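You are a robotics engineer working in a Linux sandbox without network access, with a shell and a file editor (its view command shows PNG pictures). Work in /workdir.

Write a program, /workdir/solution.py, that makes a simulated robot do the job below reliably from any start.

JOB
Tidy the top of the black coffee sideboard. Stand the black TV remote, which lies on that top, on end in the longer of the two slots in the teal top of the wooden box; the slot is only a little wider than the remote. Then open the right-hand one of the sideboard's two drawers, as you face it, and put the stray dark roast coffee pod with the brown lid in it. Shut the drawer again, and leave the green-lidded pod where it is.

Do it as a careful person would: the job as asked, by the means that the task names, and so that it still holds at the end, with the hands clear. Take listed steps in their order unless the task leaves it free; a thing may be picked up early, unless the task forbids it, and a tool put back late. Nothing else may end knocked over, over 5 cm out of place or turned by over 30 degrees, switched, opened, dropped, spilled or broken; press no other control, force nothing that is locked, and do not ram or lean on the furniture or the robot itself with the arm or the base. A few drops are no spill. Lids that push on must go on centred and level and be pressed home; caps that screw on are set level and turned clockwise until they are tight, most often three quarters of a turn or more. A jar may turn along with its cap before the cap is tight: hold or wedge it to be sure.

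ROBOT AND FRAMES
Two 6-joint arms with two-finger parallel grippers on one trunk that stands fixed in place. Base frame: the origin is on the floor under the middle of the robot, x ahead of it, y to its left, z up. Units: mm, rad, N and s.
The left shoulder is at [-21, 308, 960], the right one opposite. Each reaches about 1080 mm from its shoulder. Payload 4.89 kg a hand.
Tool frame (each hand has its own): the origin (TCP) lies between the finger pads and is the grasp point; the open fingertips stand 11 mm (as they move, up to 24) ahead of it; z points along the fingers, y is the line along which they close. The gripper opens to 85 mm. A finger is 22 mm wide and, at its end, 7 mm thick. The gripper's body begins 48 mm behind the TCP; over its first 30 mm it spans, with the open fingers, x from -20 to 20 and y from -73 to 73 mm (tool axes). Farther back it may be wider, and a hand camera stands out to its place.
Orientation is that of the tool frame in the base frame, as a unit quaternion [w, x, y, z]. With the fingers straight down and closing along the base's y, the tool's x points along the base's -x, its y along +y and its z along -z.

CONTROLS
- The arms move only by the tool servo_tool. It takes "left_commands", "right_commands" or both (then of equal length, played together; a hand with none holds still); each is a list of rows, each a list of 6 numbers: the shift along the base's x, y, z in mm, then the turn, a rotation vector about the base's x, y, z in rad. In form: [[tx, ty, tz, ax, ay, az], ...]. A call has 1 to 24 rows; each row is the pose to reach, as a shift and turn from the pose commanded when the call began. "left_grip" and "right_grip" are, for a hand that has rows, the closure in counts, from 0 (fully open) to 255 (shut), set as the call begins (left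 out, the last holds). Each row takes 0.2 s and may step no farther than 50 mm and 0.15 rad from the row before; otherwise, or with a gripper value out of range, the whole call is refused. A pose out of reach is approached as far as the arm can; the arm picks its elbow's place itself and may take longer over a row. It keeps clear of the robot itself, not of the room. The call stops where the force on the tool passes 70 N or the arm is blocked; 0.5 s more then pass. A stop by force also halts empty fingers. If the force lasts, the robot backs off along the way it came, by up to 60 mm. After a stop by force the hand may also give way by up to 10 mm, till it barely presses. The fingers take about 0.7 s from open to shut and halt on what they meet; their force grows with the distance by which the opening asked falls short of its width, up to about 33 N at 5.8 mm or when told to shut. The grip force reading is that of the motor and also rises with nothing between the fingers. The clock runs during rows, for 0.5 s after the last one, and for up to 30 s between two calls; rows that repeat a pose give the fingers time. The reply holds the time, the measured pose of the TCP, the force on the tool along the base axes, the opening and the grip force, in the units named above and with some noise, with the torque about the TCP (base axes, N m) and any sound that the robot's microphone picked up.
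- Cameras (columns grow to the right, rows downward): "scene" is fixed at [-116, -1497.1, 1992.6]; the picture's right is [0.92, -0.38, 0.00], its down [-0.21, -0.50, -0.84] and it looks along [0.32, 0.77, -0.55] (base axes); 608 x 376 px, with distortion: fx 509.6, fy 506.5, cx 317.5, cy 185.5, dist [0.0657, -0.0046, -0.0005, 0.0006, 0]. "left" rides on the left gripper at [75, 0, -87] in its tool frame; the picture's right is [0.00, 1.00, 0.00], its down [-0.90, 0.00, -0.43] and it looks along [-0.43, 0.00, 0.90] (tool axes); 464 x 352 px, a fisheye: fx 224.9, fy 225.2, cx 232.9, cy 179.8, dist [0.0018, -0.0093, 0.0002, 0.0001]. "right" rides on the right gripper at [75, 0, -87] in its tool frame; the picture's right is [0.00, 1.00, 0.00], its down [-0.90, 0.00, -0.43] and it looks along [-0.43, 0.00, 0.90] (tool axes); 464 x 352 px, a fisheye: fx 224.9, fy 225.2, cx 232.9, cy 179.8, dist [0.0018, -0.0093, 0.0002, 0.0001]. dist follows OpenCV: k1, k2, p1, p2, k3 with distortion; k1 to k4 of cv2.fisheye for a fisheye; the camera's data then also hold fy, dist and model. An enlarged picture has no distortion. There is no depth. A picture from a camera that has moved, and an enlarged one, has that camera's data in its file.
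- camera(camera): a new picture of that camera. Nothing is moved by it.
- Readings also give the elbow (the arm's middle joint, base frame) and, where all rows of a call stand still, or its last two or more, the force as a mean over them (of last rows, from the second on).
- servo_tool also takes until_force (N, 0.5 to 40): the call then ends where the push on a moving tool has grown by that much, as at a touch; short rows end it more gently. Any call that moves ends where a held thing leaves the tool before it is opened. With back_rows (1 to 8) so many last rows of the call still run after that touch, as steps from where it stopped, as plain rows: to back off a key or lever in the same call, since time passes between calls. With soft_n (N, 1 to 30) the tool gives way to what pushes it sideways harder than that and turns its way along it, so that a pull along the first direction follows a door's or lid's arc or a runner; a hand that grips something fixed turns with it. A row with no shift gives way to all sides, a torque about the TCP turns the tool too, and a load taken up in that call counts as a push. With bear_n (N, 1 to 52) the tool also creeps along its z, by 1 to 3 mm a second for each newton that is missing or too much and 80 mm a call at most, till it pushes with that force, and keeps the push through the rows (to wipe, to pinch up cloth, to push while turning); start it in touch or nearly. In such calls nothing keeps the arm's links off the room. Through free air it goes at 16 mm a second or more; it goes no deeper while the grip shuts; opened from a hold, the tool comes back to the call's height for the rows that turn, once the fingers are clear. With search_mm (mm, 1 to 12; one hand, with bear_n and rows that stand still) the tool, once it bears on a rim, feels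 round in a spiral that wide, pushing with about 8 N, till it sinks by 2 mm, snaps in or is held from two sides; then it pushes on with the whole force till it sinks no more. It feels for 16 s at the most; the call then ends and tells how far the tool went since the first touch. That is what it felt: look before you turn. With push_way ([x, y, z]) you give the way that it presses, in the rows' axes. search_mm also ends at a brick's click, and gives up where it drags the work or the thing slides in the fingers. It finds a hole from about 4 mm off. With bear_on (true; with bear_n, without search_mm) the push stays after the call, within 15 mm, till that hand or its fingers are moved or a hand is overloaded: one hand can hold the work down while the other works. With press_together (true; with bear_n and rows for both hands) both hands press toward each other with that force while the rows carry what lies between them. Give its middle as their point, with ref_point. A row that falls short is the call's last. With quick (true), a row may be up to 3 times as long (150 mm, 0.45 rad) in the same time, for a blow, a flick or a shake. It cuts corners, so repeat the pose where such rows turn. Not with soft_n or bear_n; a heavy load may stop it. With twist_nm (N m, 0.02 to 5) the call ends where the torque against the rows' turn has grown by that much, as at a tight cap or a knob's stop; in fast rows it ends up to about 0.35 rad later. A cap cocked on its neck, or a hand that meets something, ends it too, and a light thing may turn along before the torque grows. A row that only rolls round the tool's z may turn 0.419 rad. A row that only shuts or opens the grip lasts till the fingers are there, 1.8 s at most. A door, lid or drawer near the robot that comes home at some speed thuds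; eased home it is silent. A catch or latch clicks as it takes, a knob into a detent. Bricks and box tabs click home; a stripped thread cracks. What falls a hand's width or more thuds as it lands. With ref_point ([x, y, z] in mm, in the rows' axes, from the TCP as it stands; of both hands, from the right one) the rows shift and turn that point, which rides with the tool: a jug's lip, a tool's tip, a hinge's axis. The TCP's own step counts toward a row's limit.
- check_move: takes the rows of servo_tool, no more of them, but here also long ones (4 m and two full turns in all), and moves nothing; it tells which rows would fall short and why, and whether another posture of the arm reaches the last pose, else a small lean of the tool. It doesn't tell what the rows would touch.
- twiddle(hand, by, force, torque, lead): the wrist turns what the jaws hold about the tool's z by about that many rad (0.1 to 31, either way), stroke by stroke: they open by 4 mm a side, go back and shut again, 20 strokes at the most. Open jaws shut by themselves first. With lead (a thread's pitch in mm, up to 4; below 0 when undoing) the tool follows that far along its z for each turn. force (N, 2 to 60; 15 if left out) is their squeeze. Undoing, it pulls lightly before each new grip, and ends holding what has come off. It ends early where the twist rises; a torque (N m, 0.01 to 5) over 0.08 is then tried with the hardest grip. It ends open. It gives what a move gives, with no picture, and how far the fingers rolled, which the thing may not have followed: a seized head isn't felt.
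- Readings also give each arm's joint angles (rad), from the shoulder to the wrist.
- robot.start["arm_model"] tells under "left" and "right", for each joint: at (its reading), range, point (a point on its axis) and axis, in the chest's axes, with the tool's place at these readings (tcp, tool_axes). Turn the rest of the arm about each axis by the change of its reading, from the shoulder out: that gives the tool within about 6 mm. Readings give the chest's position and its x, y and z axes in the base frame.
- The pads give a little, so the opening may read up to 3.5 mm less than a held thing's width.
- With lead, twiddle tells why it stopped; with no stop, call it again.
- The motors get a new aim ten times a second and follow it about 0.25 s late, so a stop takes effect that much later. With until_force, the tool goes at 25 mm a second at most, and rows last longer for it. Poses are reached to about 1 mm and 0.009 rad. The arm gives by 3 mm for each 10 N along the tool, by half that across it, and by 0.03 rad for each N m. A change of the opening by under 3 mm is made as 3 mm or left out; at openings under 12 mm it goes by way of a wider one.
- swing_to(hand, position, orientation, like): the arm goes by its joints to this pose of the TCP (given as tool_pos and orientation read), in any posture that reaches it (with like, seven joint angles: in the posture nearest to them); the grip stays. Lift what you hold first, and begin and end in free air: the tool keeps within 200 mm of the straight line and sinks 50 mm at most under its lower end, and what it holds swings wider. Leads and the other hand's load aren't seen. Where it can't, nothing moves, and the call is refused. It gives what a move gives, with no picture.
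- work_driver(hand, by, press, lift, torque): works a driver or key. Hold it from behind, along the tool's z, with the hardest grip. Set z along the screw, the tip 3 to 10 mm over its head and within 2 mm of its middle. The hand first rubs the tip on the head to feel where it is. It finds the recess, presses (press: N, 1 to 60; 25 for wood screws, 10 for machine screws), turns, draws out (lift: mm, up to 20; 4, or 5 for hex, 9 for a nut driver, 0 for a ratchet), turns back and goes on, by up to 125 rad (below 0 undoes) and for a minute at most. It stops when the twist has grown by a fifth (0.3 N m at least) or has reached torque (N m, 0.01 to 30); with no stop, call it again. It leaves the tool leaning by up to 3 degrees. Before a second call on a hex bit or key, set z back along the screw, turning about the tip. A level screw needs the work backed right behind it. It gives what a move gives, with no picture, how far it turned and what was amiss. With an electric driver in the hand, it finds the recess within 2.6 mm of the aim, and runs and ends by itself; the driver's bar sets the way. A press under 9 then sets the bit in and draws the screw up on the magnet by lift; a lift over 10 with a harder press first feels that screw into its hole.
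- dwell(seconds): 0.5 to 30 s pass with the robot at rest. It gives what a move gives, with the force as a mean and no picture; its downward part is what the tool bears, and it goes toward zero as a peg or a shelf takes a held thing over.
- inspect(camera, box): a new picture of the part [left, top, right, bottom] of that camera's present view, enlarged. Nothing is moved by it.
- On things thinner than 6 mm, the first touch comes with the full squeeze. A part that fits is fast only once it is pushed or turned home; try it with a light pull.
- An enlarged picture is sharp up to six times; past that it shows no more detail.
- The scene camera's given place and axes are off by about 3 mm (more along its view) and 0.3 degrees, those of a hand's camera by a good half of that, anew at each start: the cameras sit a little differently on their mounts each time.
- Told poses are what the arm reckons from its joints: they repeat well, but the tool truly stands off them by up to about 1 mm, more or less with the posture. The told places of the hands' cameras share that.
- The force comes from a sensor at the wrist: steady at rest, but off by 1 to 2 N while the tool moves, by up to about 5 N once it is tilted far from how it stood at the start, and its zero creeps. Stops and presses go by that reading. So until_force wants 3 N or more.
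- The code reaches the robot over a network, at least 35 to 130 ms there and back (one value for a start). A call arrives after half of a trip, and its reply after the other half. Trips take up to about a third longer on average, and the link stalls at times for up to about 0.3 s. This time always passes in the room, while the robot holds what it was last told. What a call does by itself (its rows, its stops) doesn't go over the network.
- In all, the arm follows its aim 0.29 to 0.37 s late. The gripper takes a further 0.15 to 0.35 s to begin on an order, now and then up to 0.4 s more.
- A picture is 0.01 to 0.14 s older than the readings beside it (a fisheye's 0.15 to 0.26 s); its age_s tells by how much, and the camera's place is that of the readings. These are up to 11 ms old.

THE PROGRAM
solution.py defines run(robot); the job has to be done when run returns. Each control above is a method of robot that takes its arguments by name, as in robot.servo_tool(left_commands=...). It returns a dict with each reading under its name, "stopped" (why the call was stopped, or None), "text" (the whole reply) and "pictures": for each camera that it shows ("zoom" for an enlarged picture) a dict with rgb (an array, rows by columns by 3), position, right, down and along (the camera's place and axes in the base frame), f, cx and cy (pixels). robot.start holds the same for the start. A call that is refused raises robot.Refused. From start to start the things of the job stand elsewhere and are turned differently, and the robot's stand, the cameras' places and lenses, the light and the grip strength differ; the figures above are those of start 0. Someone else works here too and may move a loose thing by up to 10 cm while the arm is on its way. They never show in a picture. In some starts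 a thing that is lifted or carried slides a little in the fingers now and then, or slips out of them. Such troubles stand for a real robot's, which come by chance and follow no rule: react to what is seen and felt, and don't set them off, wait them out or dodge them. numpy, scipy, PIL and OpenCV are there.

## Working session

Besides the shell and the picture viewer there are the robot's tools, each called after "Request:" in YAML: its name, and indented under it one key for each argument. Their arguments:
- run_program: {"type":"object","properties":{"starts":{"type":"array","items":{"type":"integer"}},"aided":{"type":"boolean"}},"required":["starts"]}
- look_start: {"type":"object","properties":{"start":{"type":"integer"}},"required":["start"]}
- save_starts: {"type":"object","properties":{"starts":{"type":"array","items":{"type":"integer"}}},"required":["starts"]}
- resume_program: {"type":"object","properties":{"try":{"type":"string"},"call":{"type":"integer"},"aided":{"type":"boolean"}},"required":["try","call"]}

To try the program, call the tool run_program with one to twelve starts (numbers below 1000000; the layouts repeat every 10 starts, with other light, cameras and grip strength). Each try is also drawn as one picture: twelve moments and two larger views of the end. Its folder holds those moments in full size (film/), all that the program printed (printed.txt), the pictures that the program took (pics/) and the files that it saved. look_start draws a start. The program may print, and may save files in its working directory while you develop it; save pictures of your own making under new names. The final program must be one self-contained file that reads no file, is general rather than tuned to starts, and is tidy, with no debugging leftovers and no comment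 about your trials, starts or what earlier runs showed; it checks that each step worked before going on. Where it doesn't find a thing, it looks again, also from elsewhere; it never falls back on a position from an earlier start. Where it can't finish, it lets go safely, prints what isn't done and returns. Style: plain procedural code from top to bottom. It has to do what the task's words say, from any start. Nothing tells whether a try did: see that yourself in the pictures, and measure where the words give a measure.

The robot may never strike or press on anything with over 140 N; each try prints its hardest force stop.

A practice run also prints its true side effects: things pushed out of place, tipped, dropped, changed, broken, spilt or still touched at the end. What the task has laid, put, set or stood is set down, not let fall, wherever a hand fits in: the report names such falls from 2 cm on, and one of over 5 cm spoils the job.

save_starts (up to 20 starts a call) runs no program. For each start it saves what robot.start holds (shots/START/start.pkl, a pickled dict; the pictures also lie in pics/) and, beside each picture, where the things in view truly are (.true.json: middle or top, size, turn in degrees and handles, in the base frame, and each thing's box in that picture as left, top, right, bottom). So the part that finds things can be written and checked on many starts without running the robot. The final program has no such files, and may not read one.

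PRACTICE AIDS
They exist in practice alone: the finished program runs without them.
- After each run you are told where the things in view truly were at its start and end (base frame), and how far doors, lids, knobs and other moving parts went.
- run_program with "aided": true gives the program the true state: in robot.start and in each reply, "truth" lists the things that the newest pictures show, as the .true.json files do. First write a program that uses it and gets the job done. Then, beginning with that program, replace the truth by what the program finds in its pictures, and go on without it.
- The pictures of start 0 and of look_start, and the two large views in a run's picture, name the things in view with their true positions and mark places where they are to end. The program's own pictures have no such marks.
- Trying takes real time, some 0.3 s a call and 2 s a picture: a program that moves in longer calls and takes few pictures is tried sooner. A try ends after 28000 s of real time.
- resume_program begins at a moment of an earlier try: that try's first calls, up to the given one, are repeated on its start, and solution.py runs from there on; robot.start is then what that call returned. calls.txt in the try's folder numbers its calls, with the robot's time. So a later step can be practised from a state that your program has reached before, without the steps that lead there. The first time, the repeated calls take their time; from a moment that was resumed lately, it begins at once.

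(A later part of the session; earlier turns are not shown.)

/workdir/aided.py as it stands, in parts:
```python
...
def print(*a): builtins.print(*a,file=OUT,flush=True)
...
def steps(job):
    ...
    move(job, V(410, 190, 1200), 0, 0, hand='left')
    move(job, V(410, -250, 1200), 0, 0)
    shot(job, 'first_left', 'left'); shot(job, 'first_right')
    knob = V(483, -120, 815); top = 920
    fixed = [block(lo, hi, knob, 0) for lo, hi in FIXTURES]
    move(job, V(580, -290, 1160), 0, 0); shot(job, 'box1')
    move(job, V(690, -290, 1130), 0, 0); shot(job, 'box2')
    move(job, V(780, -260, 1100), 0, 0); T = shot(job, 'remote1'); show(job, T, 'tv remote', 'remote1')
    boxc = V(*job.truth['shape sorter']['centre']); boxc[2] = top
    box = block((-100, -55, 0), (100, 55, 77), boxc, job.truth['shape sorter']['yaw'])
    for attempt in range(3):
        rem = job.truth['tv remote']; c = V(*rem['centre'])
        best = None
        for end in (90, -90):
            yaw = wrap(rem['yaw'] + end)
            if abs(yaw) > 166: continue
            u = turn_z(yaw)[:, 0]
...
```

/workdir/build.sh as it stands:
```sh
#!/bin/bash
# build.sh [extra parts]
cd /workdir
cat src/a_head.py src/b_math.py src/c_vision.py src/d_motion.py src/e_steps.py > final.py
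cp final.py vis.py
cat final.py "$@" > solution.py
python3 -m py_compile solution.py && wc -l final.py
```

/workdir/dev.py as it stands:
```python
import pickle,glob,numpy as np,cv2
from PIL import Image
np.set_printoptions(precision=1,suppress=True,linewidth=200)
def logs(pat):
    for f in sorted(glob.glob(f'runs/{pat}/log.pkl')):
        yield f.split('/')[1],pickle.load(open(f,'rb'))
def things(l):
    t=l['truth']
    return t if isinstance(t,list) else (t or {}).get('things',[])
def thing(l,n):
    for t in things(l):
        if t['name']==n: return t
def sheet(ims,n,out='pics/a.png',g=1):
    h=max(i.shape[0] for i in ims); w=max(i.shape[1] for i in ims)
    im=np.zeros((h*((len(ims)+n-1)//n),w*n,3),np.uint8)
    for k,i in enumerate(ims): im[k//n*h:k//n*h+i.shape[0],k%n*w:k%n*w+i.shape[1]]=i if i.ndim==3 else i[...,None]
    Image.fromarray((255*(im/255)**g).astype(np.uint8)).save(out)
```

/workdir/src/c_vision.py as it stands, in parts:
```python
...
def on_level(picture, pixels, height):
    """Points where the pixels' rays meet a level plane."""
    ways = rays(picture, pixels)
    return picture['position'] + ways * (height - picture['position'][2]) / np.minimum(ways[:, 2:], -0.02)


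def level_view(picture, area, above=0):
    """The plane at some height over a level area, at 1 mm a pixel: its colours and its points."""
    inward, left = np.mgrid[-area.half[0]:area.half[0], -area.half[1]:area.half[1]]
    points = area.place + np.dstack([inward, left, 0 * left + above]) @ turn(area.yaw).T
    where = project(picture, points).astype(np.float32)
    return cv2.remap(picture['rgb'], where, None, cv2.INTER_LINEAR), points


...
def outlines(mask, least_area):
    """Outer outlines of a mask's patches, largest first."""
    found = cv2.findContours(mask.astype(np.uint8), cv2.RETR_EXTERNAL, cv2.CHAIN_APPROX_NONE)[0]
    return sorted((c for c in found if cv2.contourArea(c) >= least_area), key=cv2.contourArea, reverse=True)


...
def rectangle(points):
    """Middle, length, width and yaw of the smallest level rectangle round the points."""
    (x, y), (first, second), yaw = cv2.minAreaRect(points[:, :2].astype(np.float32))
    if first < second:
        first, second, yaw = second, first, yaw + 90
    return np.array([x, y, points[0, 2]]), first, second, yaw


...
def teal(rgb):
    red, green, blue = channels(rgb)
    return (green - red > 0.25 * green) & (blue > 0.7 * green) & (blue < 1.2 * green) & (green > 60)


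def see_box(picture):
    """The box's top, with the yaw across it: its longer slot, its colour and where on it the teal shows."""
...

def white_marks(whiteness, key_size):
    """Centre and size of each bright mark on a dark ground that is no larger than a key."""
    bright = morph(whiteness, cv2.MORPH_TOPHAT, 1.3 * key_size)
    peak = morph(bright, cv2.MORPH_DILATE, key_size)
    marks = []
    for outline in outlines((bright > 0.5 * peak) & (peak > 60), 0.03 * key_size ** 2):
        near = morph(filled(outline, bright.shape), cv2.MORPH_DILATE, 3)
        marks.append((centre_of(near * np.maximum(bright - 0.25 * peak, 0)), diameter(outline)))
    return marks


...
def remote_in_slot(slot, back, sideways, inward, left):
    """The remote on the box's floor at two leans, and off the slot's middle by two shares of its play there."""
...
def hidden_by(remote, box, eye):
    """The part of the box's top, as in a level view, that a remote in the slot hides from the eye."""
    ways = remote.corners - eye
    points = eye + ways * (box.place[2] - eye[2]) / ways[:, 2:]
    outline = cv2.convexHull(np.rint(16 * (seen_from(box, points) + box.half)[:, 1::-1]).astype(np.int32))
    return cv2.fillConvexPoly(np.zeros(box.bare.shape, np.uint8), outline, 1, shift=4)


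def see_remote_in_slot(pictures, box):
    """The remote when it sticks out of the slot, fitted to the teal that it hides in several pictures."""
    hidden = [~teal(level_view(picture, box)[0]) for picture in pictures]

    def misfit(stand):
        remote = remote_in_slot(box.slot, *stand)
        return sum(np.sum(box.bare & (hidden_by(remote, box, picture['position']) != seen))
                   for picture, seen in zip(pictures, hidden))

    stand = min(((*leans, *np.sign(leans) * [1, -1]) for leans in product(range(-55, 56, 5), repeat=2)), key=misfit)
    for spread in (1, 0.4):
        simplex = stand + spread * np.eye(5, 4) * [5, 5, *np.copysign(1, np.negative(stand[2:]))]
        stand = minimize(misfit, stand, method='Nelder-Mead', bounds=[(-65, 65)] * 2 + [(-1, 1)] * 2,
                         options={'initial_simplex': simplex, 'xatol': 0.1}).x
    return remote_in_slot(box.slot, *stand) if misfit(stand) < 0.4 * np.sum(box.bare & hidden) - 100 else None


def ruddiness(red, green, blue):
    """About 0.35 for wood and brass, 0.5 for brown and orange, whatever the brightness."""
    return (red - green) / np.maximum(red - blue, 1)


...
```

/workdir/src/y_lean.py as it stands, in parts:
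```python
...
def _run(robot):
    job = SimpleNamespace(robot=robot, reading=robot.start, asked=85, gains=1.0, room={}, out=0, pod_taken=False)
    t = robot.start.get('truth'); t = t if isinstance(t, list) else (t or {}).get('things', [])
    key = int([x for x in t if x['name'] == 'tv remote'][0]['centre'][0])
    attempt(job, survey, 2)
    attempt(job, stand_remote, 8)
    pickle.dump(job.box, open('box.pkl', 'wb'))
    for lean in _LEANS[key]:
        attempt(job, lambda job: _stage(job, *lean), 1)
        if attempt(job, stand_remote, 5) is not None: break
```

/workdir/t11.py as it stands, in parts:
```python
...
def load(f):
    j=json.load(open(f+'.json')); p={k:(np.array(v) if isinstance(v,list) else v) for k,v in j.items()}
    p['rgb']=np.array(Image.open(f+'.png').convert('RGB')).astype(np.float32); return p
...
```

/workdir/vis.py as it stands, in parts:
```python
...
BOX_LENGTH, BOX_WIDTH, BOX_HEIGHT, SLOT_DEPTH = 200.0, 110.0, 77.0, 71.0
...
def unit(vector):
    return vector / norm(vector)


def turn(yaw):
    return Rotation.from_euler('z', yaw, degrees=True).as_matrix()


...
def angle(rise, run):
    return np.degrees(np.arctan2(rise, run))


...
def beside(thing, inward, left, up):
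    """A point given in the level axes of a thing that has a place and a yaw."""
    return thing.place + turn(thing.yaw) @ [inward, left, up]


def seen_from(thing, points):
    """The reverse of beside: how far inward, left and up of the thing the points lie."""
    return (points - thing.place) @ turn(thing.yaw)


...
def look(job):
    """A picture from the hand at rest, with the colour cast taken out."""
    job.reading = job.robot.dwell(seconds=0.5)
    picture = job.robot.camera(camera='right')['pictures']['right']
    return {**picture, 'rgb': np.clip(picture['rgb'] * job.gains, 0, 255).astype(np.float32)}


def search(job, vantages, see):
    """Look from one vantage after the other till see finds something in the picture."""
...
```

```bash
cd /workdir && cat > show.py <<'EOF'
import sys,re
from dev import *
for name,L in logs(sys.argv[1]):
    print('==',name)
    last=None
    for line in open(f'runs/{name}/out.txt'):
        line=line.rstrip()
        m=re.match(r'(\d+) look(\d+) (\S+)',line)
        if m:
            l=L[int(m[2])]; r=thing(l,'tv remote'); b=thing(l,'shape sorter')
            s=(f"R{[int(c) for c in r['centre']]}/{r['yaw']:.0f}/{r['tilt']}" if r else '')+(f" B{[int(c) for c in b['centre'][:2]]}/{b['yaw']:.0f}" if b else '')
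            if s!=last and r and b: print(m[1],'L'+m[2],m[3][:14],s); last=s
        elif re.search('STAGE|TROUBLE|in_slot|stopped|measure_hold',line) :
            print(re.sub(r"\{.*?\}|stopped in row \d+ \(right hand\)|\[\]",'',line).strip()[:125])
EOF
python3 show.py '014_start[03]'
```

```text
== 014_start0
4 L0 search<find_bo R[861, -319, 928]/-23/0 B[630, -310]/90
40 L9 measure_hold<g R[861, -319, 929]/-23/0 B[630, -310]/90
measure_hold ([120.4, 0.0, 16.3], -0.2, '')
46 L10 measure_hold<g R[792, -263, 948]/89/0 B[630, -310]/90
measure_hold ([121.0, 0.0, 16.2], -0.3, '')
52 L11 measure_hold<g R[630, -263, 1109]/90/90 B[630, -310]/90
measure_hold ([126.9, -0.0, 17.7], -1.4, '')
61   servo set_down  off [-0.4, -0.2, 15.8, 0.2, -0.1, -0.2] F [0.0, 0.6, 3.4] w 46.0 : the forc
62   servo set_down  off [-0.2, 0.2, 15.9, -0.0, -0.0, -0.3] F [0.0, -0.1, 3.1] w 46.0 : the force
70 L12 find_remote_in R[631, -263, 1012]/90/90 B[630, -310]/90
find_remote_in_slot ([632.3, -260.3, 1011.5], [0.3, 0.5, 100.0], 0.4)
find_remote_in_slot ([632.2, -259.8, 1011.4], [0.5, 0.1, 100.0], 0.3)
STAGE 35 30 clear 26.975124350310637
110 L18 _stage<<lambda R[635, -262, 999]/113/53 B[627, -316]/92
find_remote_in_slot ([646.4, -248.4, 1010.6], [31.0, 43.2, 84.7], 32.1)
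134 L24 measure_hold<g R[648, -253, 1018]/110/57 B[628, -317]/92
measure_hold ([145.0, 0.0, 8.0], -0.0, 'SAME')
138   servo set_down  off [0.5, -0.2, 7.3, 0.2, 0.2, -0.4] F [0.3, 0.2, 3.1] w 47.2 : the force
139   servo set_down  off [0.4, -0.2, 36.3, 0.2, 0.2, -0.3] F [0.3, 0.6, 3.6] w 47.2 : the force
140   servo set_down  off [0.2, -0.2, 36.3, 0.2, 0.2, -0.3] F [0.5, 0.8, 3.5] w 47.2 : the force
148 L25 find_remote_in R[636, -268, 1000]/92/53 B[628, -317]/92
find_remote_in_slot ([628.1, -267.2, 989.2], [75.0, -1.7, 66.1], 48.6)
TROUBLE Trouble('the remote does not stand in the slot')
find_remote_in_slot ([628.9, -267.3, 989.7], [74.4, -1.6, 66.8], 48.1)
175 L31 measure_hold<g R[673, -270, 1034]/92/51 B[636, -315]/89
measure_hold ([131.9, -0.0, 18.7], -10.0, '')
183   servo set_down  off [0.2, -0.0, 16.2, 0.3, 0.0, -0.1] F [-0.6, 0.4, 3.3] w 46.4 : the forc
184   servo set_down  off [-0.1, -0.1, 16.2, 0.3, 0.1, -0.1] F [-0.5, 0.2, 3.5] w 46.4 : the force
191 L32 find_remote_in R[632, -266, 1012]/92/90 B[636, -315]/89
find_remote_in_slot None
TROUBLE Trouble('the remote does not stand in the slot')
find_remote_in_slot None
TROUBLE Trouble('the remote is not to be seen')
find_remote_in_slot None
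TROUBLE Trouble('the remote is not to be seen')
find_remote_in_slot ([637.1, -262.0, 1013.6], [-4.0, -0.1, 99.9], 2.3)
find_remote_in_slot None
TROUBLE AttributeError("'NoneType' object has no attribute 'axes'")
== 014_start3
5 L0 search<find_bo R[831, -317, 928]/-176/0 B[630, -310]/90
40 L9 measure_hold<g R[830, -317, 929]/-176/0 B[630, -310]/90
measure_hold ([120.0, 0.0, 13.7], 0.3, '')
42   servo move  off [-28.1, -33.9, -0.3, -78.6, -0.4, -0.1] F [-1.0, -0.6, 0.2] w 30.3 : the held
TROUBLE Trouble(': the held thing left the tool; the commanded pose is now the measured one')
51 L10 find_remote_in R[805, -280, 928]/-177/0 B[630, -310]/90
find_remote_in_slot None
72 L17 measure_hold<g R[805, -280, 929]/-177/0 B[630, -310]/90
measure_hold ([119.8, -0.0, 16.1], -0.3, '')
78 L18 measure_hold<g R[791, -263, 948]/-89/0 B[630, -310]/90
measure_hold ([119.7, -0.0, 15.6], -0.0, '')
84 L19 measure_hold<g R[631, -263, 1111]/-90/90 B[630, -310]/90
measure_hold ([119.5, -0.0, 18.0], -0.8, '')
92   servo set_down  off [-0.1, 0.1, 21.1, -0.3, 0.2, -0.0] F [0.5, 2.3, 8.5] w 45.9 : the forc
93   servo set_down  off [0.0, 0.3, 21.1, 0.2, 0.2, 0.0] F [0.6, 1.8, 8.8] w 45.9 : the force
100 L20 find_remote_in R[631, -262, 1012]/-89/90 B[630, -310]/90
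find_remote_in_slot ([633.3, -258.9, 1010.5], [0.4, -1.0, 100.0], 0.6)
find_remote_in_slot ([632.6, -260.8, 1010.7], [1.7, 1.8, 100.0], 1.4)
STAGE -45 15 clear 25.932115857189924
128   servo _stage  off [-18.0, 6.9, 18.2, 0.2, 0.5, 0.3] F [1.2, 2.8, 8.1] w 45.9 : the force ['heard: click']
135 L26 _stage<<lambda R[624, -266, 1000]/-91/127 B[634, -310]/89
find_remote_in_slot ([620.4, -267.6, 997.1], [-63.1, 4.1, 77.5], 39.2)
163 L32 measure_hold<g R[600, -264, 1030]/-91/128 B[630, -309]/90
measure_hold ([109.6, 0.0, 101.7], -38.3, '')
170   servo set_down  off [-0.4, 0.2, 18.0, 0.1, -0.0, 0.0] F [-0.1, 1.5, 4.0] w 46.2 : the forc
172   servo set_down  off [-0.6, 0.5, 17.9, 0.2, -0.0, 0.0] F [0.2, 1.9, 4.3] w 46.2 : the force
178 L33 find_remote_in R[632, -260, 1012]/-91/90 B[630, -309]/90
find_remote_in_slot ([633.9, -257.4, 1010.4], [0.2, 0.8, 100.0], 0.5)
find_remote_in_slot ([633.8, -258.0, 1010.4], [0.4, 0.7, 100.0], 0.5)
STAGE 25 35 clear 18.50378106729066
214 L39 _stage<<lambda R[638, -261, 999]/-68/53 B[630, -314]/91
find_remote_in_slot ([620.7, -270.6, 983.5], [69.9, 48.4, 52.7], 58.2)
236 L45 measure_hold<g R[680, -227, 1033]/-68/46 B[638, -307]/89
measure_hold ([106.7, -0.0, 79.3], -38.5, '')
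244   servo set_down  off [-0.1, 0.2, 19.2, 0.1, 0.2, 0.3] F [-0.3, 1.3, 4.4] w 45.6 : the forc
246   servo set_down  off [-0.2, 0.3, 19.2, 0.1, 0.2, 0.3] F [-0.1, 1.3, 5.2] w 45.6 : the force
252 L46 find_remote_in R[631, -261, 1012]/-91/90 B[637, -307]/89
find_remote_in_slot None
TROUBLE Trouble('the remote does not stand in the slot')
find_remote_in_slot None
TROUBLE Trouble('the remote is not to be seen')
find_remote_in_slot None
TROUBLE Trouble('the remote is not to be seen')
find_remote_in_slot None
TROUBLE Trouble('the remote is not to be seen')
find_remote_in_slot None
TROUBLE Trouble('the remote is not to be seen')
```

```bash
cd /workdir && python3 - <<'EOF'
def sub(p,a,b):
    s=open(p).read(); assert s.count(a)==1,(p,a,s.count(a)); open(p,'w').write(s.replace(a,b))
sub('src/c_vision.py','''def white_marks(whiteness, key_size):''','''def see_box_again(picture, box):
    """A known box where it stands now, by the outline of its top alone, which may be partly hidden."""
    for outline in outlines(teal(picture['rgb']), 600):
        middle, length, width, yaw = rectangle(on_level(picture, outline, box.place[2]))
        if abs(length - BOX_LENGTH) < 10 and abs(width - BOX_WIDTH) < 10:
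            now = SimpleNamespace(place=middle, yaw=yaw % 180 - 90, half=box.half, bare=box.bare)
            now.slot = SimpleNamespace(place=beside(now, *seen_from(box, box.slot.place)), yaw=now.yaw,
                                       half=box.slot.half)
            return now
    return None


def white_marks(whiteness, key_size):''')
s=open('src/c_vision.py').read()
i=s.index('def see_remote_in_slot('); j=s.index('def ruddiness(')
s=s[:i]+'''def see_remote_in_slot(pictures, boxes):
    """The remote when it sticks out of the slot, fitted to the teal that it hides in several pictures of the box."""
    hidden = [box.bare & ~teal(level_view(picture, box)[0]) for picture, box in zip(pictures, boxes)]

    def misfit(stand):
        return sum(np.sum(hidden_by(remote_in_slot(box.slot, *stand), box, picture['position']) != seen)
                   for picture, box, seen in zip(pictures, boxes, hidden))

    stand = min(((*leans, *np.sign(leans) * [1, -1]) for leans in product(range(-55, 56, 5), repeat=2)), key=misfit)
    for spread in (1, 0.4):
        simplex = stand + spread * np.eye(5, 4) * [5, 5, *np.copysign(1, np.negative(stand[2:]))]
        stand = minimize(misfit, stand, method='Nelder-Mead', bounds=[(-65, 65)] * 2 + [(-1, 1)] * 2,
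                         options={'initial_simplex': simplex, 'xatol': 0.1}).x
    return remote_in_slot(boxes[-1].slot, *stand) if misfit(stand) < 0.4 * np.sum(hidden) - 100 else None


'''+s[j:]
s=s.replace("    return cv2.fillConvexPoly(np.zeros(box.bare.shape, np.uint8), outline, 1, shift=4)","    return cv2.fillConvexPoly(np.zeros(box.bare.shape, np.uint8), outline, 1, shift=4) & box.bare")
open('src/c_vision.py','w').write(s)
EOF
./build.sh src/z_dev.py src/y_lean.py
cat > t12.py <<'EOF'
import sys,pickle,numpy as np,vis
from dev import *
def gain(L):
    p=dict(L[1]['pic']); p['rgb']=p['rgb'].astype(np.float32); b=vis.see_box(p)
    return vis.TEAL_TINT*b.colour[1]/b.colour
def true_axis(ls):
    K={}
    for l in ls:
        for n,a in (('remote power button',55),('volume up button',15),('volume down button',-15)):
            t=thing(l,n)
            if t: K[a]=np.array(t['centre'],float)
    if len(K)<2: return None
    a=vis.unit(K[max(K)]-K[min(K)]); return a*np.sign(a[2])
def cases(pat):
    for name,L in logs(pat):
        box=pickle.load(open(f'runs/{name}/box.pkl','rb')); g=gain(L)
        i=0; seen=set()
        while i<len(L)-2:
            if all(l['tag'].startswith('find_remote_in') for l in L[i:i+3]):
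                ls=L[i:i+3]
                if L[i-1]['tag'].startswith('_stage'): ls=ls+L[i-3:i]
                r=next((thing(l,'tv remote') for l in ls if thing(l,'tv remote')),None)
                key=r and (tuple(r['centre']),r['yaw'],r['tilt'])
                if key not in seen:
                    seen.add(key)
                    yield name,i,box,[{**l['pic'],'rgb':np.clip(l['pic']['rgb']*g,0,255).astype(np.float32)} for l in ls],r,true_axis(ls)
                i+=3
            else: i+=1
if __name__=='__main__':
    ims=[]
    for name,i,box,ps,r,a in cases(sys.argv[1]):
        bs=[vis.see_box_again(p,box) for p in ps[:3]]
        n=sum(b is not None for b in bs); bs=[b or box for b in bs]
        f=vis.see_remote_in_slot(ps[:3],bs)
        print(name[-2:],i,n,r and (r['centre'],r['yaw'],r['tilt']),None if a is None else np.round(100*a),'|',f and (f.place-r['centre'],np.round(100*f.axis),round(f.lean)), '' if a is None or f is None else round(np.degrees(np.arccos(min(1,a@f.axis)))))
        if f and f.lean>10:
            for p,b in zip(ps[:3],bs):
                im=vis.level_view(p,b)[0].astype(np.uint8).copy()
                c=cv2.findContours(vis.hidden_by(f,b,p['position']).astype(np.uint8),0,1)[0]; cv2.drawContours(im,c,-1,(255,0,255),1); ims.append(im)
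    sheet(ims[:48],6)
EOF
python3 t12.py '014*'
```

```text
1017 final.py
t0 12 3 ([631.0, -263.0, 1012.0], 90.0, 90) [ -0.  -0. 100.] | (array([-1.5,  4.3, -0. ]), array([  3.,   2., 100.]), 2) 2
t0 21 3 ([635.0, -262.0, 999.0], 113.0, 53) [50. 56. 66.] | (array([ 5.5,  8.2, 12.3]), array([25., 46., 85.]), 31) 19
t0 25 3 ([636.0, -268.0, 1000.0], 92.0, 53) [60.  3. 80.] | (array([-26.8,  -2.5, -18.2]), array([82.,  3., 57.]), 55) 18
t0 32 3 ([632.0, -266.0, 1012.0], 92.0, 90) [ -0.  -0. 100.] | (array([-1.7,  3.4, -0.1]), array([  4.,   1., 100.]), 2) 2
t1 13 3 ([628.0, -263.0, 1012.0], -90.0, 90) [  0.   0. 100.] | (array([-0.1,  2. ,  0.2]), array([  1.,   0., 100.]), 1) 1
t1 22 3 ([631.0, -263.0, 1000.0], -89.0, 53) [60.  1. 80.] | (array([-16.1,  -1.6, -12. ]), array([77., -0., 64.]), 50) 14
t1 42 3 ([791.0, -263.0, 928.0], -90.0, 0) [0. 0. 0.] | None 
t1 52 3 ([591.0, -261.0, 1012.0], -80.0, 90) [  0.   0. 100.] | (array([-3. ,  2.1,  0.3]), array([  3.,   1., 100.]), 2) 2
t1 61 3 ([581.0, -259.0, 1000.0], -100.0, 127) [-60.  40.  69.] | (array([-7.6,  3.2,  7.7]), array([-49.,  35.,  80.]), 37) 10
t1 65 3 ([594.0, -268.0, 1012.0], -82.0, 90) [  0.   0. 100.] | (array([-1.6,  2.3,  0.2]), array([  2.,   1., 100.]), 1) 1
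t1 74 3 ([602.0, -266.0, 1000.0], -80.0, 53) [60. 11. 79.] | (array([-15.1,  -4.8, -12. ]), array([76., 14., 64.]), 50) 13
t1 78 3 ([591.0, -260.0, 1012.0], -82.0, 89) [  1.   0. 100.] | (array([3.1, 1.7, 0.4]), array([ -2.,   1., 100.]), 1) 2
t2 13 3 ([634.0, -263.0, 1012.0], -90.0, 90) [  0.   0. 100.] | (array([-0.8,  3.7,  0.8]), array([  3.,   1., 100.]), 2) 2
t2 22 3 ([642.0, -268.0, 1002.0], -104.0, 53) [ 56. -37.  74.] | (array([-15.7,   8.4, -12.9]), array([ 72., -38.,  59.]), 54) 13
t2 26 3 ([632.0, -264.0, 1012.0], -88.0, 90) [  0.   0. 100.] | (array([3.7, 3.3, 0.6]), array([ -1.,   1., 100.]), 1) 1
t2 35 3 ([623.0, -269.0, 1002.0], -78.0, 127) [-58. -36.  73.] | (array([ 2.9, -1.3, -3.9]), array([-64., -31.,  70.]), 46) 5
t2 39 3 ([634.0, -258.0, 1012.0], -88.0, 90) [  0.   0. 100.] | (array([-2.4,  1.2,  1.7]), array([  6.,   5., 100.]), 4) 4
t2 48 3 ([630.0, -255.0, 1006.0], -89.0, 91) [-1. 67. 74.] | None 
t2 52 3 ([634.0, -258.0, 1012.0], -85.0, 90) [  0.   0. 100.] | (array([-2.5,  4.5,  0.7]), array([  6.,  -0., 100.]), 3) 3
t3 10 3 ([805.0, -280.0, 928.0], -177.0, 0) [ 0. -0.  0.] | None 
t3 20 3 ([631.0, -262.0, 1012.0], -89.0, 90) [  0.   0. 100.] | (array([ 3.5,  2.4, -1.6]), array([  0.,   1., 100.]), 0) 0
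t3 29 3 ([624.0, -266.0, 1000.0], -91.0, 127) None | (array([ 6.1, -0.1, -7.3]), array([-69.,   1.,  72.]), 44) 
t3 33 3 ([632.0, -260.0, 1012.0], -91.0, 90) [  0.   0. 100.] | (array([ 1.3,  3.3, -1.5]), array([  1.,   1., 100.]), 1) 1
t3 42 3 ([638.0, -261.0, 999.0], -68.0, 53) [51. 54. 67.] | (array([8., 9., 9.]), array([37., 41., 83.]), 34) 15
t3 46 3 ([631.0, -261.0, 1012.0], -91.0, 90) [  0.   0. 100.] | (array([ 6.8,  2.9, -1.4]), array([ -4.,   1., 100.]), 2) 2
```

View /workdir/pics/a.png

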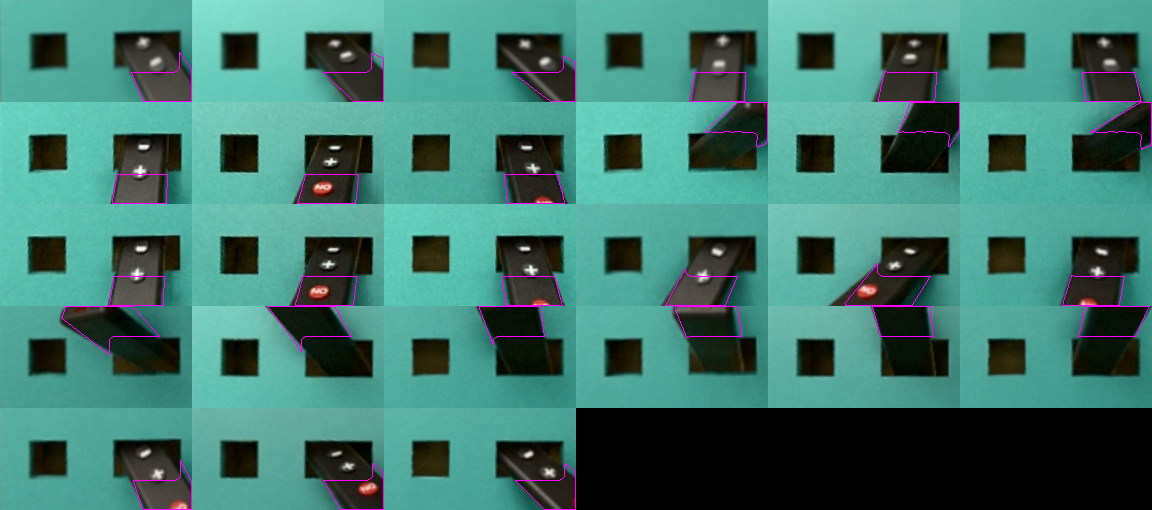

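```bash
cd /workdir && cat > t13.py <<'EOF'
from t12 import *
ims=[]
for name,i,box,ps,r,a in cases('014*'):
    if (name[-1],i) not in (('1',22),('0',21),('2',48)): continue
    bs=[vis.see_box_again(p,box) for p in ps]
    print(name,i,[None if b is None else (b.place,round(b.yaw,1)) for b in bs],box.slot.half, r['centre'],r.get('size'))
    ps=[p for p,b in zip(ps,bs) if b]; bs=[b for b in bs if b]
    hid=[b.bare&~vis.teal(vis.level_view(p,b)[0]) for p,b in zip(ps,bs)]
    al=a@vis.turn(bs[0].yaw); back=vis.angle(al[0],al[2]); side=-np.degrees(np.arcsin(al[1]))
    best=min(((sum(np.sum(vis.hidden_by(vis.remote_in_slot(b.slot,back,side,u,v),b,p['position'])!=h) for p,b,h in zip(ps[:3],bs,hid)),u,v) for u in np.linspace(-2,2,21) for v in np.linspace(-2,2,21)))
    f=vis.remote_in_slot(bs[0].slot,back,side,*best[1:]); print(back,side,best,f.place,[h.sum() for h in hid])
    for p,b in zip(ps,bs):
        im=vis.level_view(p,b)[0].astype(np.uint8).copy()
        c=cv2.findContours(vis.hidden_by(vis.remote_in_slot(b.slot,back,side,*best[1:]),b,p['position']).astype(np.uint8),0,1)[0]; cv2.drawContours(im,c,-1,(255,0,255),1); ims.append(im)
    while len(ims)%6: ims.append(0*im)
sheet(ims,6)
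EOF
python3 t13.py
```

```text
014_start0 21 [(array([ 628.1, -319.4,  997.4]), 1.2), (array([ 628.5, -318.4,  997.4]), 2.0), (array([ 627.2, -317.8,  997.4]), 2.7), (array([ 628. , -318.4,  997.4]), 2.1), (array([ 627.5, -317.3,  997.4]), 2.4), (array([ 628.4, -319.1,  997.4]), 2.1)] [18.5 32.9  1.2] [635.0, -262.0, 999.0] [46.0, 170.0, 17.0]
37.51437508670968 -33.48658541869005 (np.int64(629), np.float64(0.6000000000000001), np.float64(2.0)) [ 633.5 -264.7  997.8] [np.int64(1635), np.int64(1472), np.int64(1454), np.int64(1504), np.int64(1364), np.int64(1585)]
014_start1 22 [(array([ 621.3, -313.1,  998. ]), 0.5), (array([ 620.4, -312.3,  998. ]), 1.2), (array([ 620.8, -311.5,  998. ]), 1.0), (array([ 621.7, -312.3,  998. ]), 1.0), (array([ 621.3, -311.4,  998. ]), 0.5), (array([ 621.3, -312.1,  998. ]), 0.9)] [19.  33.8  1.2] [631.0, -263.0, 1000.0] [46.0, 170.0, 17.0]
36.87486728351513 -0.4926881837445885 (np.int64(435), np.float64(1.8000000000000003), np.float64(-0.19999999999999996)) [ 641.1 -266.9 1000.3] [np.int64(1479), np.int64(1586), np.int64(1536), np.int64(1494), np.int64(1605), np.int64(1560)]
014_start2 48 [(array([ 630.8, -317.9,  998.3]), -0.0), (array([ 630. , -317.3,  998.3]), 0.8), (array([ 629.9, -314.2,  998.3]), 1.2), (array([ 629.7, -317.2,  998.3]), 0.8), (array([ 629.7, -316.5,  998.3]), 0.8), (array([ 630.7, -317.8,  998.3]), 0.9)] [18.7 33.1  1.2] [630.0, -255.0, 1006.0] [46.0, 170.0, 17.0]
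-1.1190493676365703 -42.10308908414963 (np.int64(620), np.float64(0.0), np.float64(2.0)) [ 630.8 -254.6 1006. ] [np.int64(689), np.int64(415), np.int64(266), np.int64(517), np.int64(330), np.int64(359)]
```

View /workdir/pics/a.png

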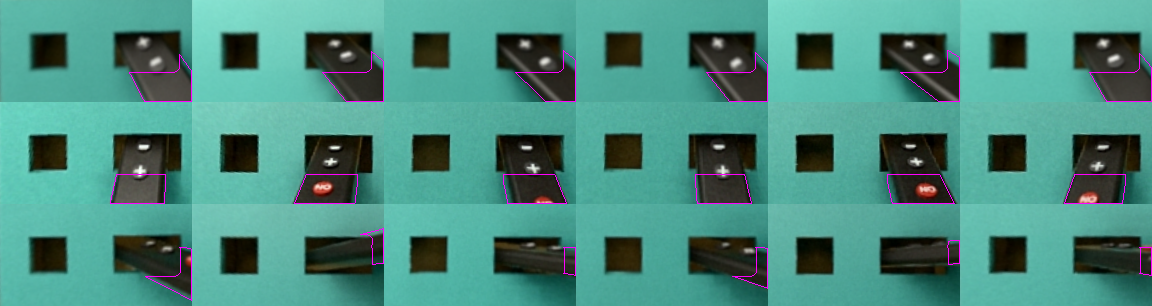

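```bash
cd /workdir && cat > t14.py <<'EOF'
from t12 import *
from vis import *
import itertools
from multiprocessing import Pool
D=[]
for name,i,box,ps,r,a in cases('014*'):
    if r['centre'][2]<950: continue
    if a is None: a=np.array([-.6,0,.8])
    bs=[vis.see_box_again(p,box) for p in ps]
    D.append((name,i,ps,bs,[b.bare&~teal(level_view(p,b)[0]) for p,b in zip(ps,bs)],np.array(r['centre']),a))
def model(slot,back,sideways,left,T,W,tie,inward=0):
    axes=turn(slot.yaw)@Rotation.from_euler('YX',[back,sideways],degrees=True).as_matrix(); axis=axes[:,2]
    unitsq=np.array(list(product((-.5,.5),repeat=2)))
    section=unitsq*[17,46]@axes[:,:2].T
    crossing=section-section[:,2:]*axis/axis[2]
    play=slot.half+1-(crossing@turn(slot.yaw)).max(axis=0)
    k=np.clip(back/8,-1,1)
    passage=beside(slot,(k+(1-abs(k))*inward)*play[0] if tie else inward*play[0],left*max(play[1],2),0)
    foot=passage-(SLOT_DEPTH+section[:,2].min())*axis/axis[2]
    section=unitsq*[T,W]@axes[:,:2].T; crossing=section-section[:,2:]*axis/axis[2]
    return SimpleNamespace(place=foot+85*axis,axis=axis,corners=np.vstack([passage+crossing,foot+168*axis+section]))
def fit(ps,bs,hid,T,W,tie):
    mis=lambda s:sum(np.sum(hidden_by(model(b.slot,s[0],s[1],s[3],T,W,tie,s[2]),b,p['position'])!=h) for p,b,h in zip(ps,bs,hid))
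    stand=min(((b,s,np.sign(b),-np.sign(s)) for b in range(-40,41,8) for s in range(-48,49,6)),key=mis)
    for spread in (1,.4):
        simplex=stand+spread*np.eye(5,4)*[5,5,*np.copysign(1,np.negative(stand[2:]))]
        stand=minimize(mis,stand,method='Nelder-Mead',bounds=[(-50,50)]*2+[(-1,1)]*2,options={'initial_simplex':simplex,'xatol':.1}).x
    return model(bs[-1].slot,stand[0],stand[1],stand[3],T,W,tie,stand[2]),mis(stand)/np.sum(hid)
def ev(c):
    T,W,tie=c; out=[]
    for name,i,ps,bs,hid,c0,a in D:
        f,m=fit(ps[:3],bs[:3],hid[:3],T,W,tie)
        out.append((a[2]<.95,np.degrees(np.arccos(min(1,a@f.axis))),norm(f.place+65*f.axis-c0-65*a),m))
    o=np.array(out); L=o[:,0]>0
    return f"{c} lean: ang {o[L,1].mean():.1f}/{o[L,1].max():.1f} pos {o[L,2].mean():.1f}/{o[L,2].max():.1f} mis {o[L,3].mean():.2f}/{o[L,3].max():.2f} | up: ang {o[~L,1].mean():.1f}/{o[~L,1].max():.1f} pos {o[~L,2].mean():.1f}/{o[~L,2].max():.1f} mis {o[~L,3].mean():.2f}/{o[~L,3].max():.2f}"
if __name__=='__main__':
    with Pool(4) as P:
        for l in P.map(ev,[(T,W,tie) for tie in (0,1) for T,W in ((17,46),(15,44),(13,44),(13,42),(11,42),(10,43))]): print(l)
EOF
nproc; time python3 t14.py
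```

```text
2
(17, 46, 0) lean: ang 10.8/19.4 pos 17.3/27.8 mis 0.13/0.28 | up: ang 1.7/4.8 pos 3.6/4.8 mis 0.23/0.27
(15, 44, 0) lean: ang 8.6/14.0 pos 13.6/20.4 mis 0.09/0.22 | up: ang 1.9/6.1 pos 2.7/3.9 mis 0.14/0.18
(13, 44, 0) lean: ang 6.5/13.9 pos 10.2/20.3 mis 0.09/0.23 | up: ang 1.9/4.6 pos 2.4/3.4 mis 0.10/0.14
(13, 42, 0) lean: ang 5.1/8.7 pos 8.4/20.6 mis 0.06/0.22 | up: ang 1.6/3.0 pos 1.8/3.0 mis 0.07/0.11
(11, 42, 0) lean: ang 4.5/9.0 pos 9.0/23.1 mis 0.06/0.22 | up: ang 1.3/2.7 pos 1.7/3.1 mis 0.08/0.12
(10, 43, 0) lean: ang 4.7/9.4 pos 9.1/23.2 mis 0.06/0.22 | up: ang 1.8/4.6 pos 1.8/2.6 mis 0.11/0.15
(17, 46, 1) lean: ang 11.0/18.4 pos 17.6/26.6 mis 0.13/0.29 | up: ang 1.5/3.5 pos 3.9/5.6 mis 0.23/0.28
(15, 44, 1) lean: ang 8.3/16.8 pos 13.3/24.4 mis 0.09/0.23 | up: ang 1.5/3.2 pos 2.6/3.9 mis 0.14/0.18
(13, 44, 1) lean: ang 7.1/13.7 pos 11.4/21.9 mis 0.09/0.24 | up: ang 1.7/3.4 pos 2.4/4.0 mis 0.10/0.14
(13, 42, 1) lean: ang 5.1/10.0 pos 8.8/21.6 mis 0.07/0.22 | up: ang 1.7/3.1 pos 1.8/3.1 mis 0.07/0.10
(11, 42, 1) lean: ang 4.7/9.9 pos 9.6/25.2 mis 0.06/0.22 | up: ang 1.6/3.3 pos 1.7/2.9 mis 0.08/0.12
(10, 43, 1) lean: ang 4.6/9.1 pos 8.8/22.1 mis 0.07/0.22 | up: ang 1.8/3.7 pos 1.8/2.8 mis 0.11/0.15
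real	0m16.980s
user	0m31.848s
sys	0m0.320s
```

```bash
cd /workdir && python3 - <<'EOF'
s=open('t14.py').read()
s=s.replace("bounds=[(-50,50)]*2+","bounds=[(-37,37),(-42,42)]+").replace("for b in range(-40,41,8) for s in range(-48,49,6)","for b in np.linspace(-37,37,13) for s in np.linspace(-42,42,15)")
s=s.replace("simplex=stand+spread*np.eye(5,4)*[5,5,*np.copysign(1,np.negative(stand[2:]))]","simplex=stand-spread*np.eye(5,4)*np.copysign([5,5,1,1],stand)")
s=s.replace("((17,46),(15,44),(13,44),(13,42),(11,42),(10,43))]): print(l)","""((14,43),(13,42),(12,42),(13,41),(14,41),(12,40))]): print(l)
    for name,i,ps,bs,hid,c0,a in D:
        if a[2]<.95:
            for sel in ((0,1,2),(0,1,4),(3,4,5),(0,1,2,3,4,5)):
                if max(sel)>=len(ps): continue
                f,m=fit([ps[k] for k in sel],[bs[k] for k in sel],[hid[k] for k in sel],13,42,0)
                face=unit(np.cross([0,1,0],a)); d=f.place+65*f.axis-c0-65*a
                print(name[-1],i,np.round(100*a) if sel==(0,1,2) else '',round(np.degrees(np.arccos(min(1,a@f.axis)))),np.round([d@a,d@face,d@np.cross(a,face)]),round(m,2),end=' | ')
            print()""")
open('t14.py','w').write(s)
EOF
python3 t14.py
```

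```text
(14, 43, 0) lean: ang 3.7/12.7 pos 4.9/18.6 mis 0.11/0.39 | up: ang 1.9/3.2 pos 2.0/3.4 mis 0.10/0.13
(13, 42, 0) lean: ang 2.9/12.4 pos 4.4/18.4 mis 0.09/0.34 | up: ang 1.9/3.0 pos 1.7/3.2 mis 0.07/0.10
(12, 42, 0) lean: ang 2.2/9.9 pos 3.6/14.7 mis 0.08/0.32 | up: ang 2.2/3.2 pos 1.8/3.4 mis 0.07/0.10
(13, 41, 0) lean: ang 2.0/7.3 pos 3.3/10.9 mis 0.08/0.32 | up: ang 1.6/2.5 pos 1.7/3.3 mis 0.06/0.09
(14, 41, 0) lean: ang 3.3/11.6 pos 4.8/17.0 mis 0.09/0.36 | up: ang 1.2/2.0 pos 1.7/3.4 mis 0.07/0.11
(12, 40, 0) lean: ang 1.9/6.3 pos 2.7/8.1 mis 0.07/0.27 | up: ang 1.3/2.5 pos 1.6/2.9 mis 0.07/0.09
(14, 43, 1) lean: ang 4.3/12.8 pos 5.7/18.7 mis 0.11/0.39 | up: ang 1.9/2.7 pos 2.0/3.5 mis 0.09/0.14
(13, 42, 1) lean: ang 3.0/11.8 pos 4.7/17.5 mis 0.09/0.34 | up: ang 1.8/2.3 pos 1.7/3.1 mis 0.07/0.10
(12, 42, 1) lean: ang 2.3/8.8 pos 3.5/12.7 mis 0.08/0.31 | up: ang 2.2/3.1 pos 1.7/3.1 mis 0.07/0.10
(13, 41, 1) lean: ang 1.9/6.8 pos 2.9/9.6 mis 0.08/0.33 | up: ang 1.7/2.7 pos 1.6/3.1 mis 0.06/0.09
(14, 41, 1) lean: ang 2.4/11.2 pos 3.9/16.4 mis 0.08/0.35 | up: ang 1.5/2.6 pos 1.7/3.3 mis 0.07/0.11
(12, 40, 1) lean: ang 1.8/5.6 pos 2.5/7.3 mis 0.07/0.27 | up: ang 1.7/2.7 pos 1.7/3.0 mis 0.07/0.09
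0 21 [50. 56. 66.] 12 [  9. -15.  -5.] 0.11 | 0 21  7 [-7. -1.  4.] 0.1 | 0 21  4 [-6.  0. -0.] 0.08 | 0 21  6 [-7.  0.  1.] 0.09 | 
0 25 [60.  3. 80.] 1 [1. 1. 1.] 0.06 | 
1 22 [60.  1. 80.] 0 [-0. -0. -1.] 0.04 | 1 22  1 [ 0.  0. -1.] 0.04 | 1 22  0 [ 0.  0. -2.] 0.02 | 1 22  0 [ 0.  0. -2.] 0.03 | 
1 61 [-60.  40.  69.] 5 [ 6.  5. -5.] 0.07 | 1 61  6 [ 7.  6. -5.] 0.08 | 1 61  3 [ 2.  4. -4.] 0.06 | 1 61  4 [ 3.  5. -4.] 0.07 | 
1 74 [60. 11. 79.] 1 [ 0. -1. -0.] 0.03 | 1 74  1 [-0. -1. -1.] 0.03 | 1 74  1 [-0. -0. -3.] 0.03 | 1 74  1 [ 0. -1. -2.] 0.03 | 
2 22 [ 56. -37.  74.] 1 [1. 0. 2.] 0.08 | 2 22  0 [0. 0. 1.] 0.07 | 2 22  1 [ 1.  0. -1.] 0.05 | 2 22  1 [ 1.  0. -1.] 0.07 | 
2 35 [-58. -36.  73.] 2 [1. 1. 0.] 0.04 | 2 35  4 [2. 1. 2.] 0.05 | 2 35  3 [2. 1. 0.] 0.05 | 2 35  3 [2. 1. 0.] 0.05 | 
2 48 [-1. 67. 74.] 1 [-1. -3. -1.] 0.34 | 2 48  1 [-2. -3. -2.] 0.35 | 2 48  0 [-3.  0. -4.] 0.17 | 2 48  0 [-3.  0. -4.] 0.28 | 
3 29 [-60.   0.  80.] 1 [-2.  0.  1.] 0.04 | 3 29  1 [-2.  0.  1.] 0.03 | 3 29  1 [-2. -0. -1.] 0.04 | 3 29  1 [-2. -0. -1.] 0.04 | 
3 42 [51. 54. 67.] 4 [ 3. -2. -1.] 0.05 | 3 42  3 [ 2.  0. -2.] 0.06 | 3 42  3 [ 1.  1. -4.] 0.04 | 3 42  2 [ 1.  0. -2.] 0.05 | 
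```

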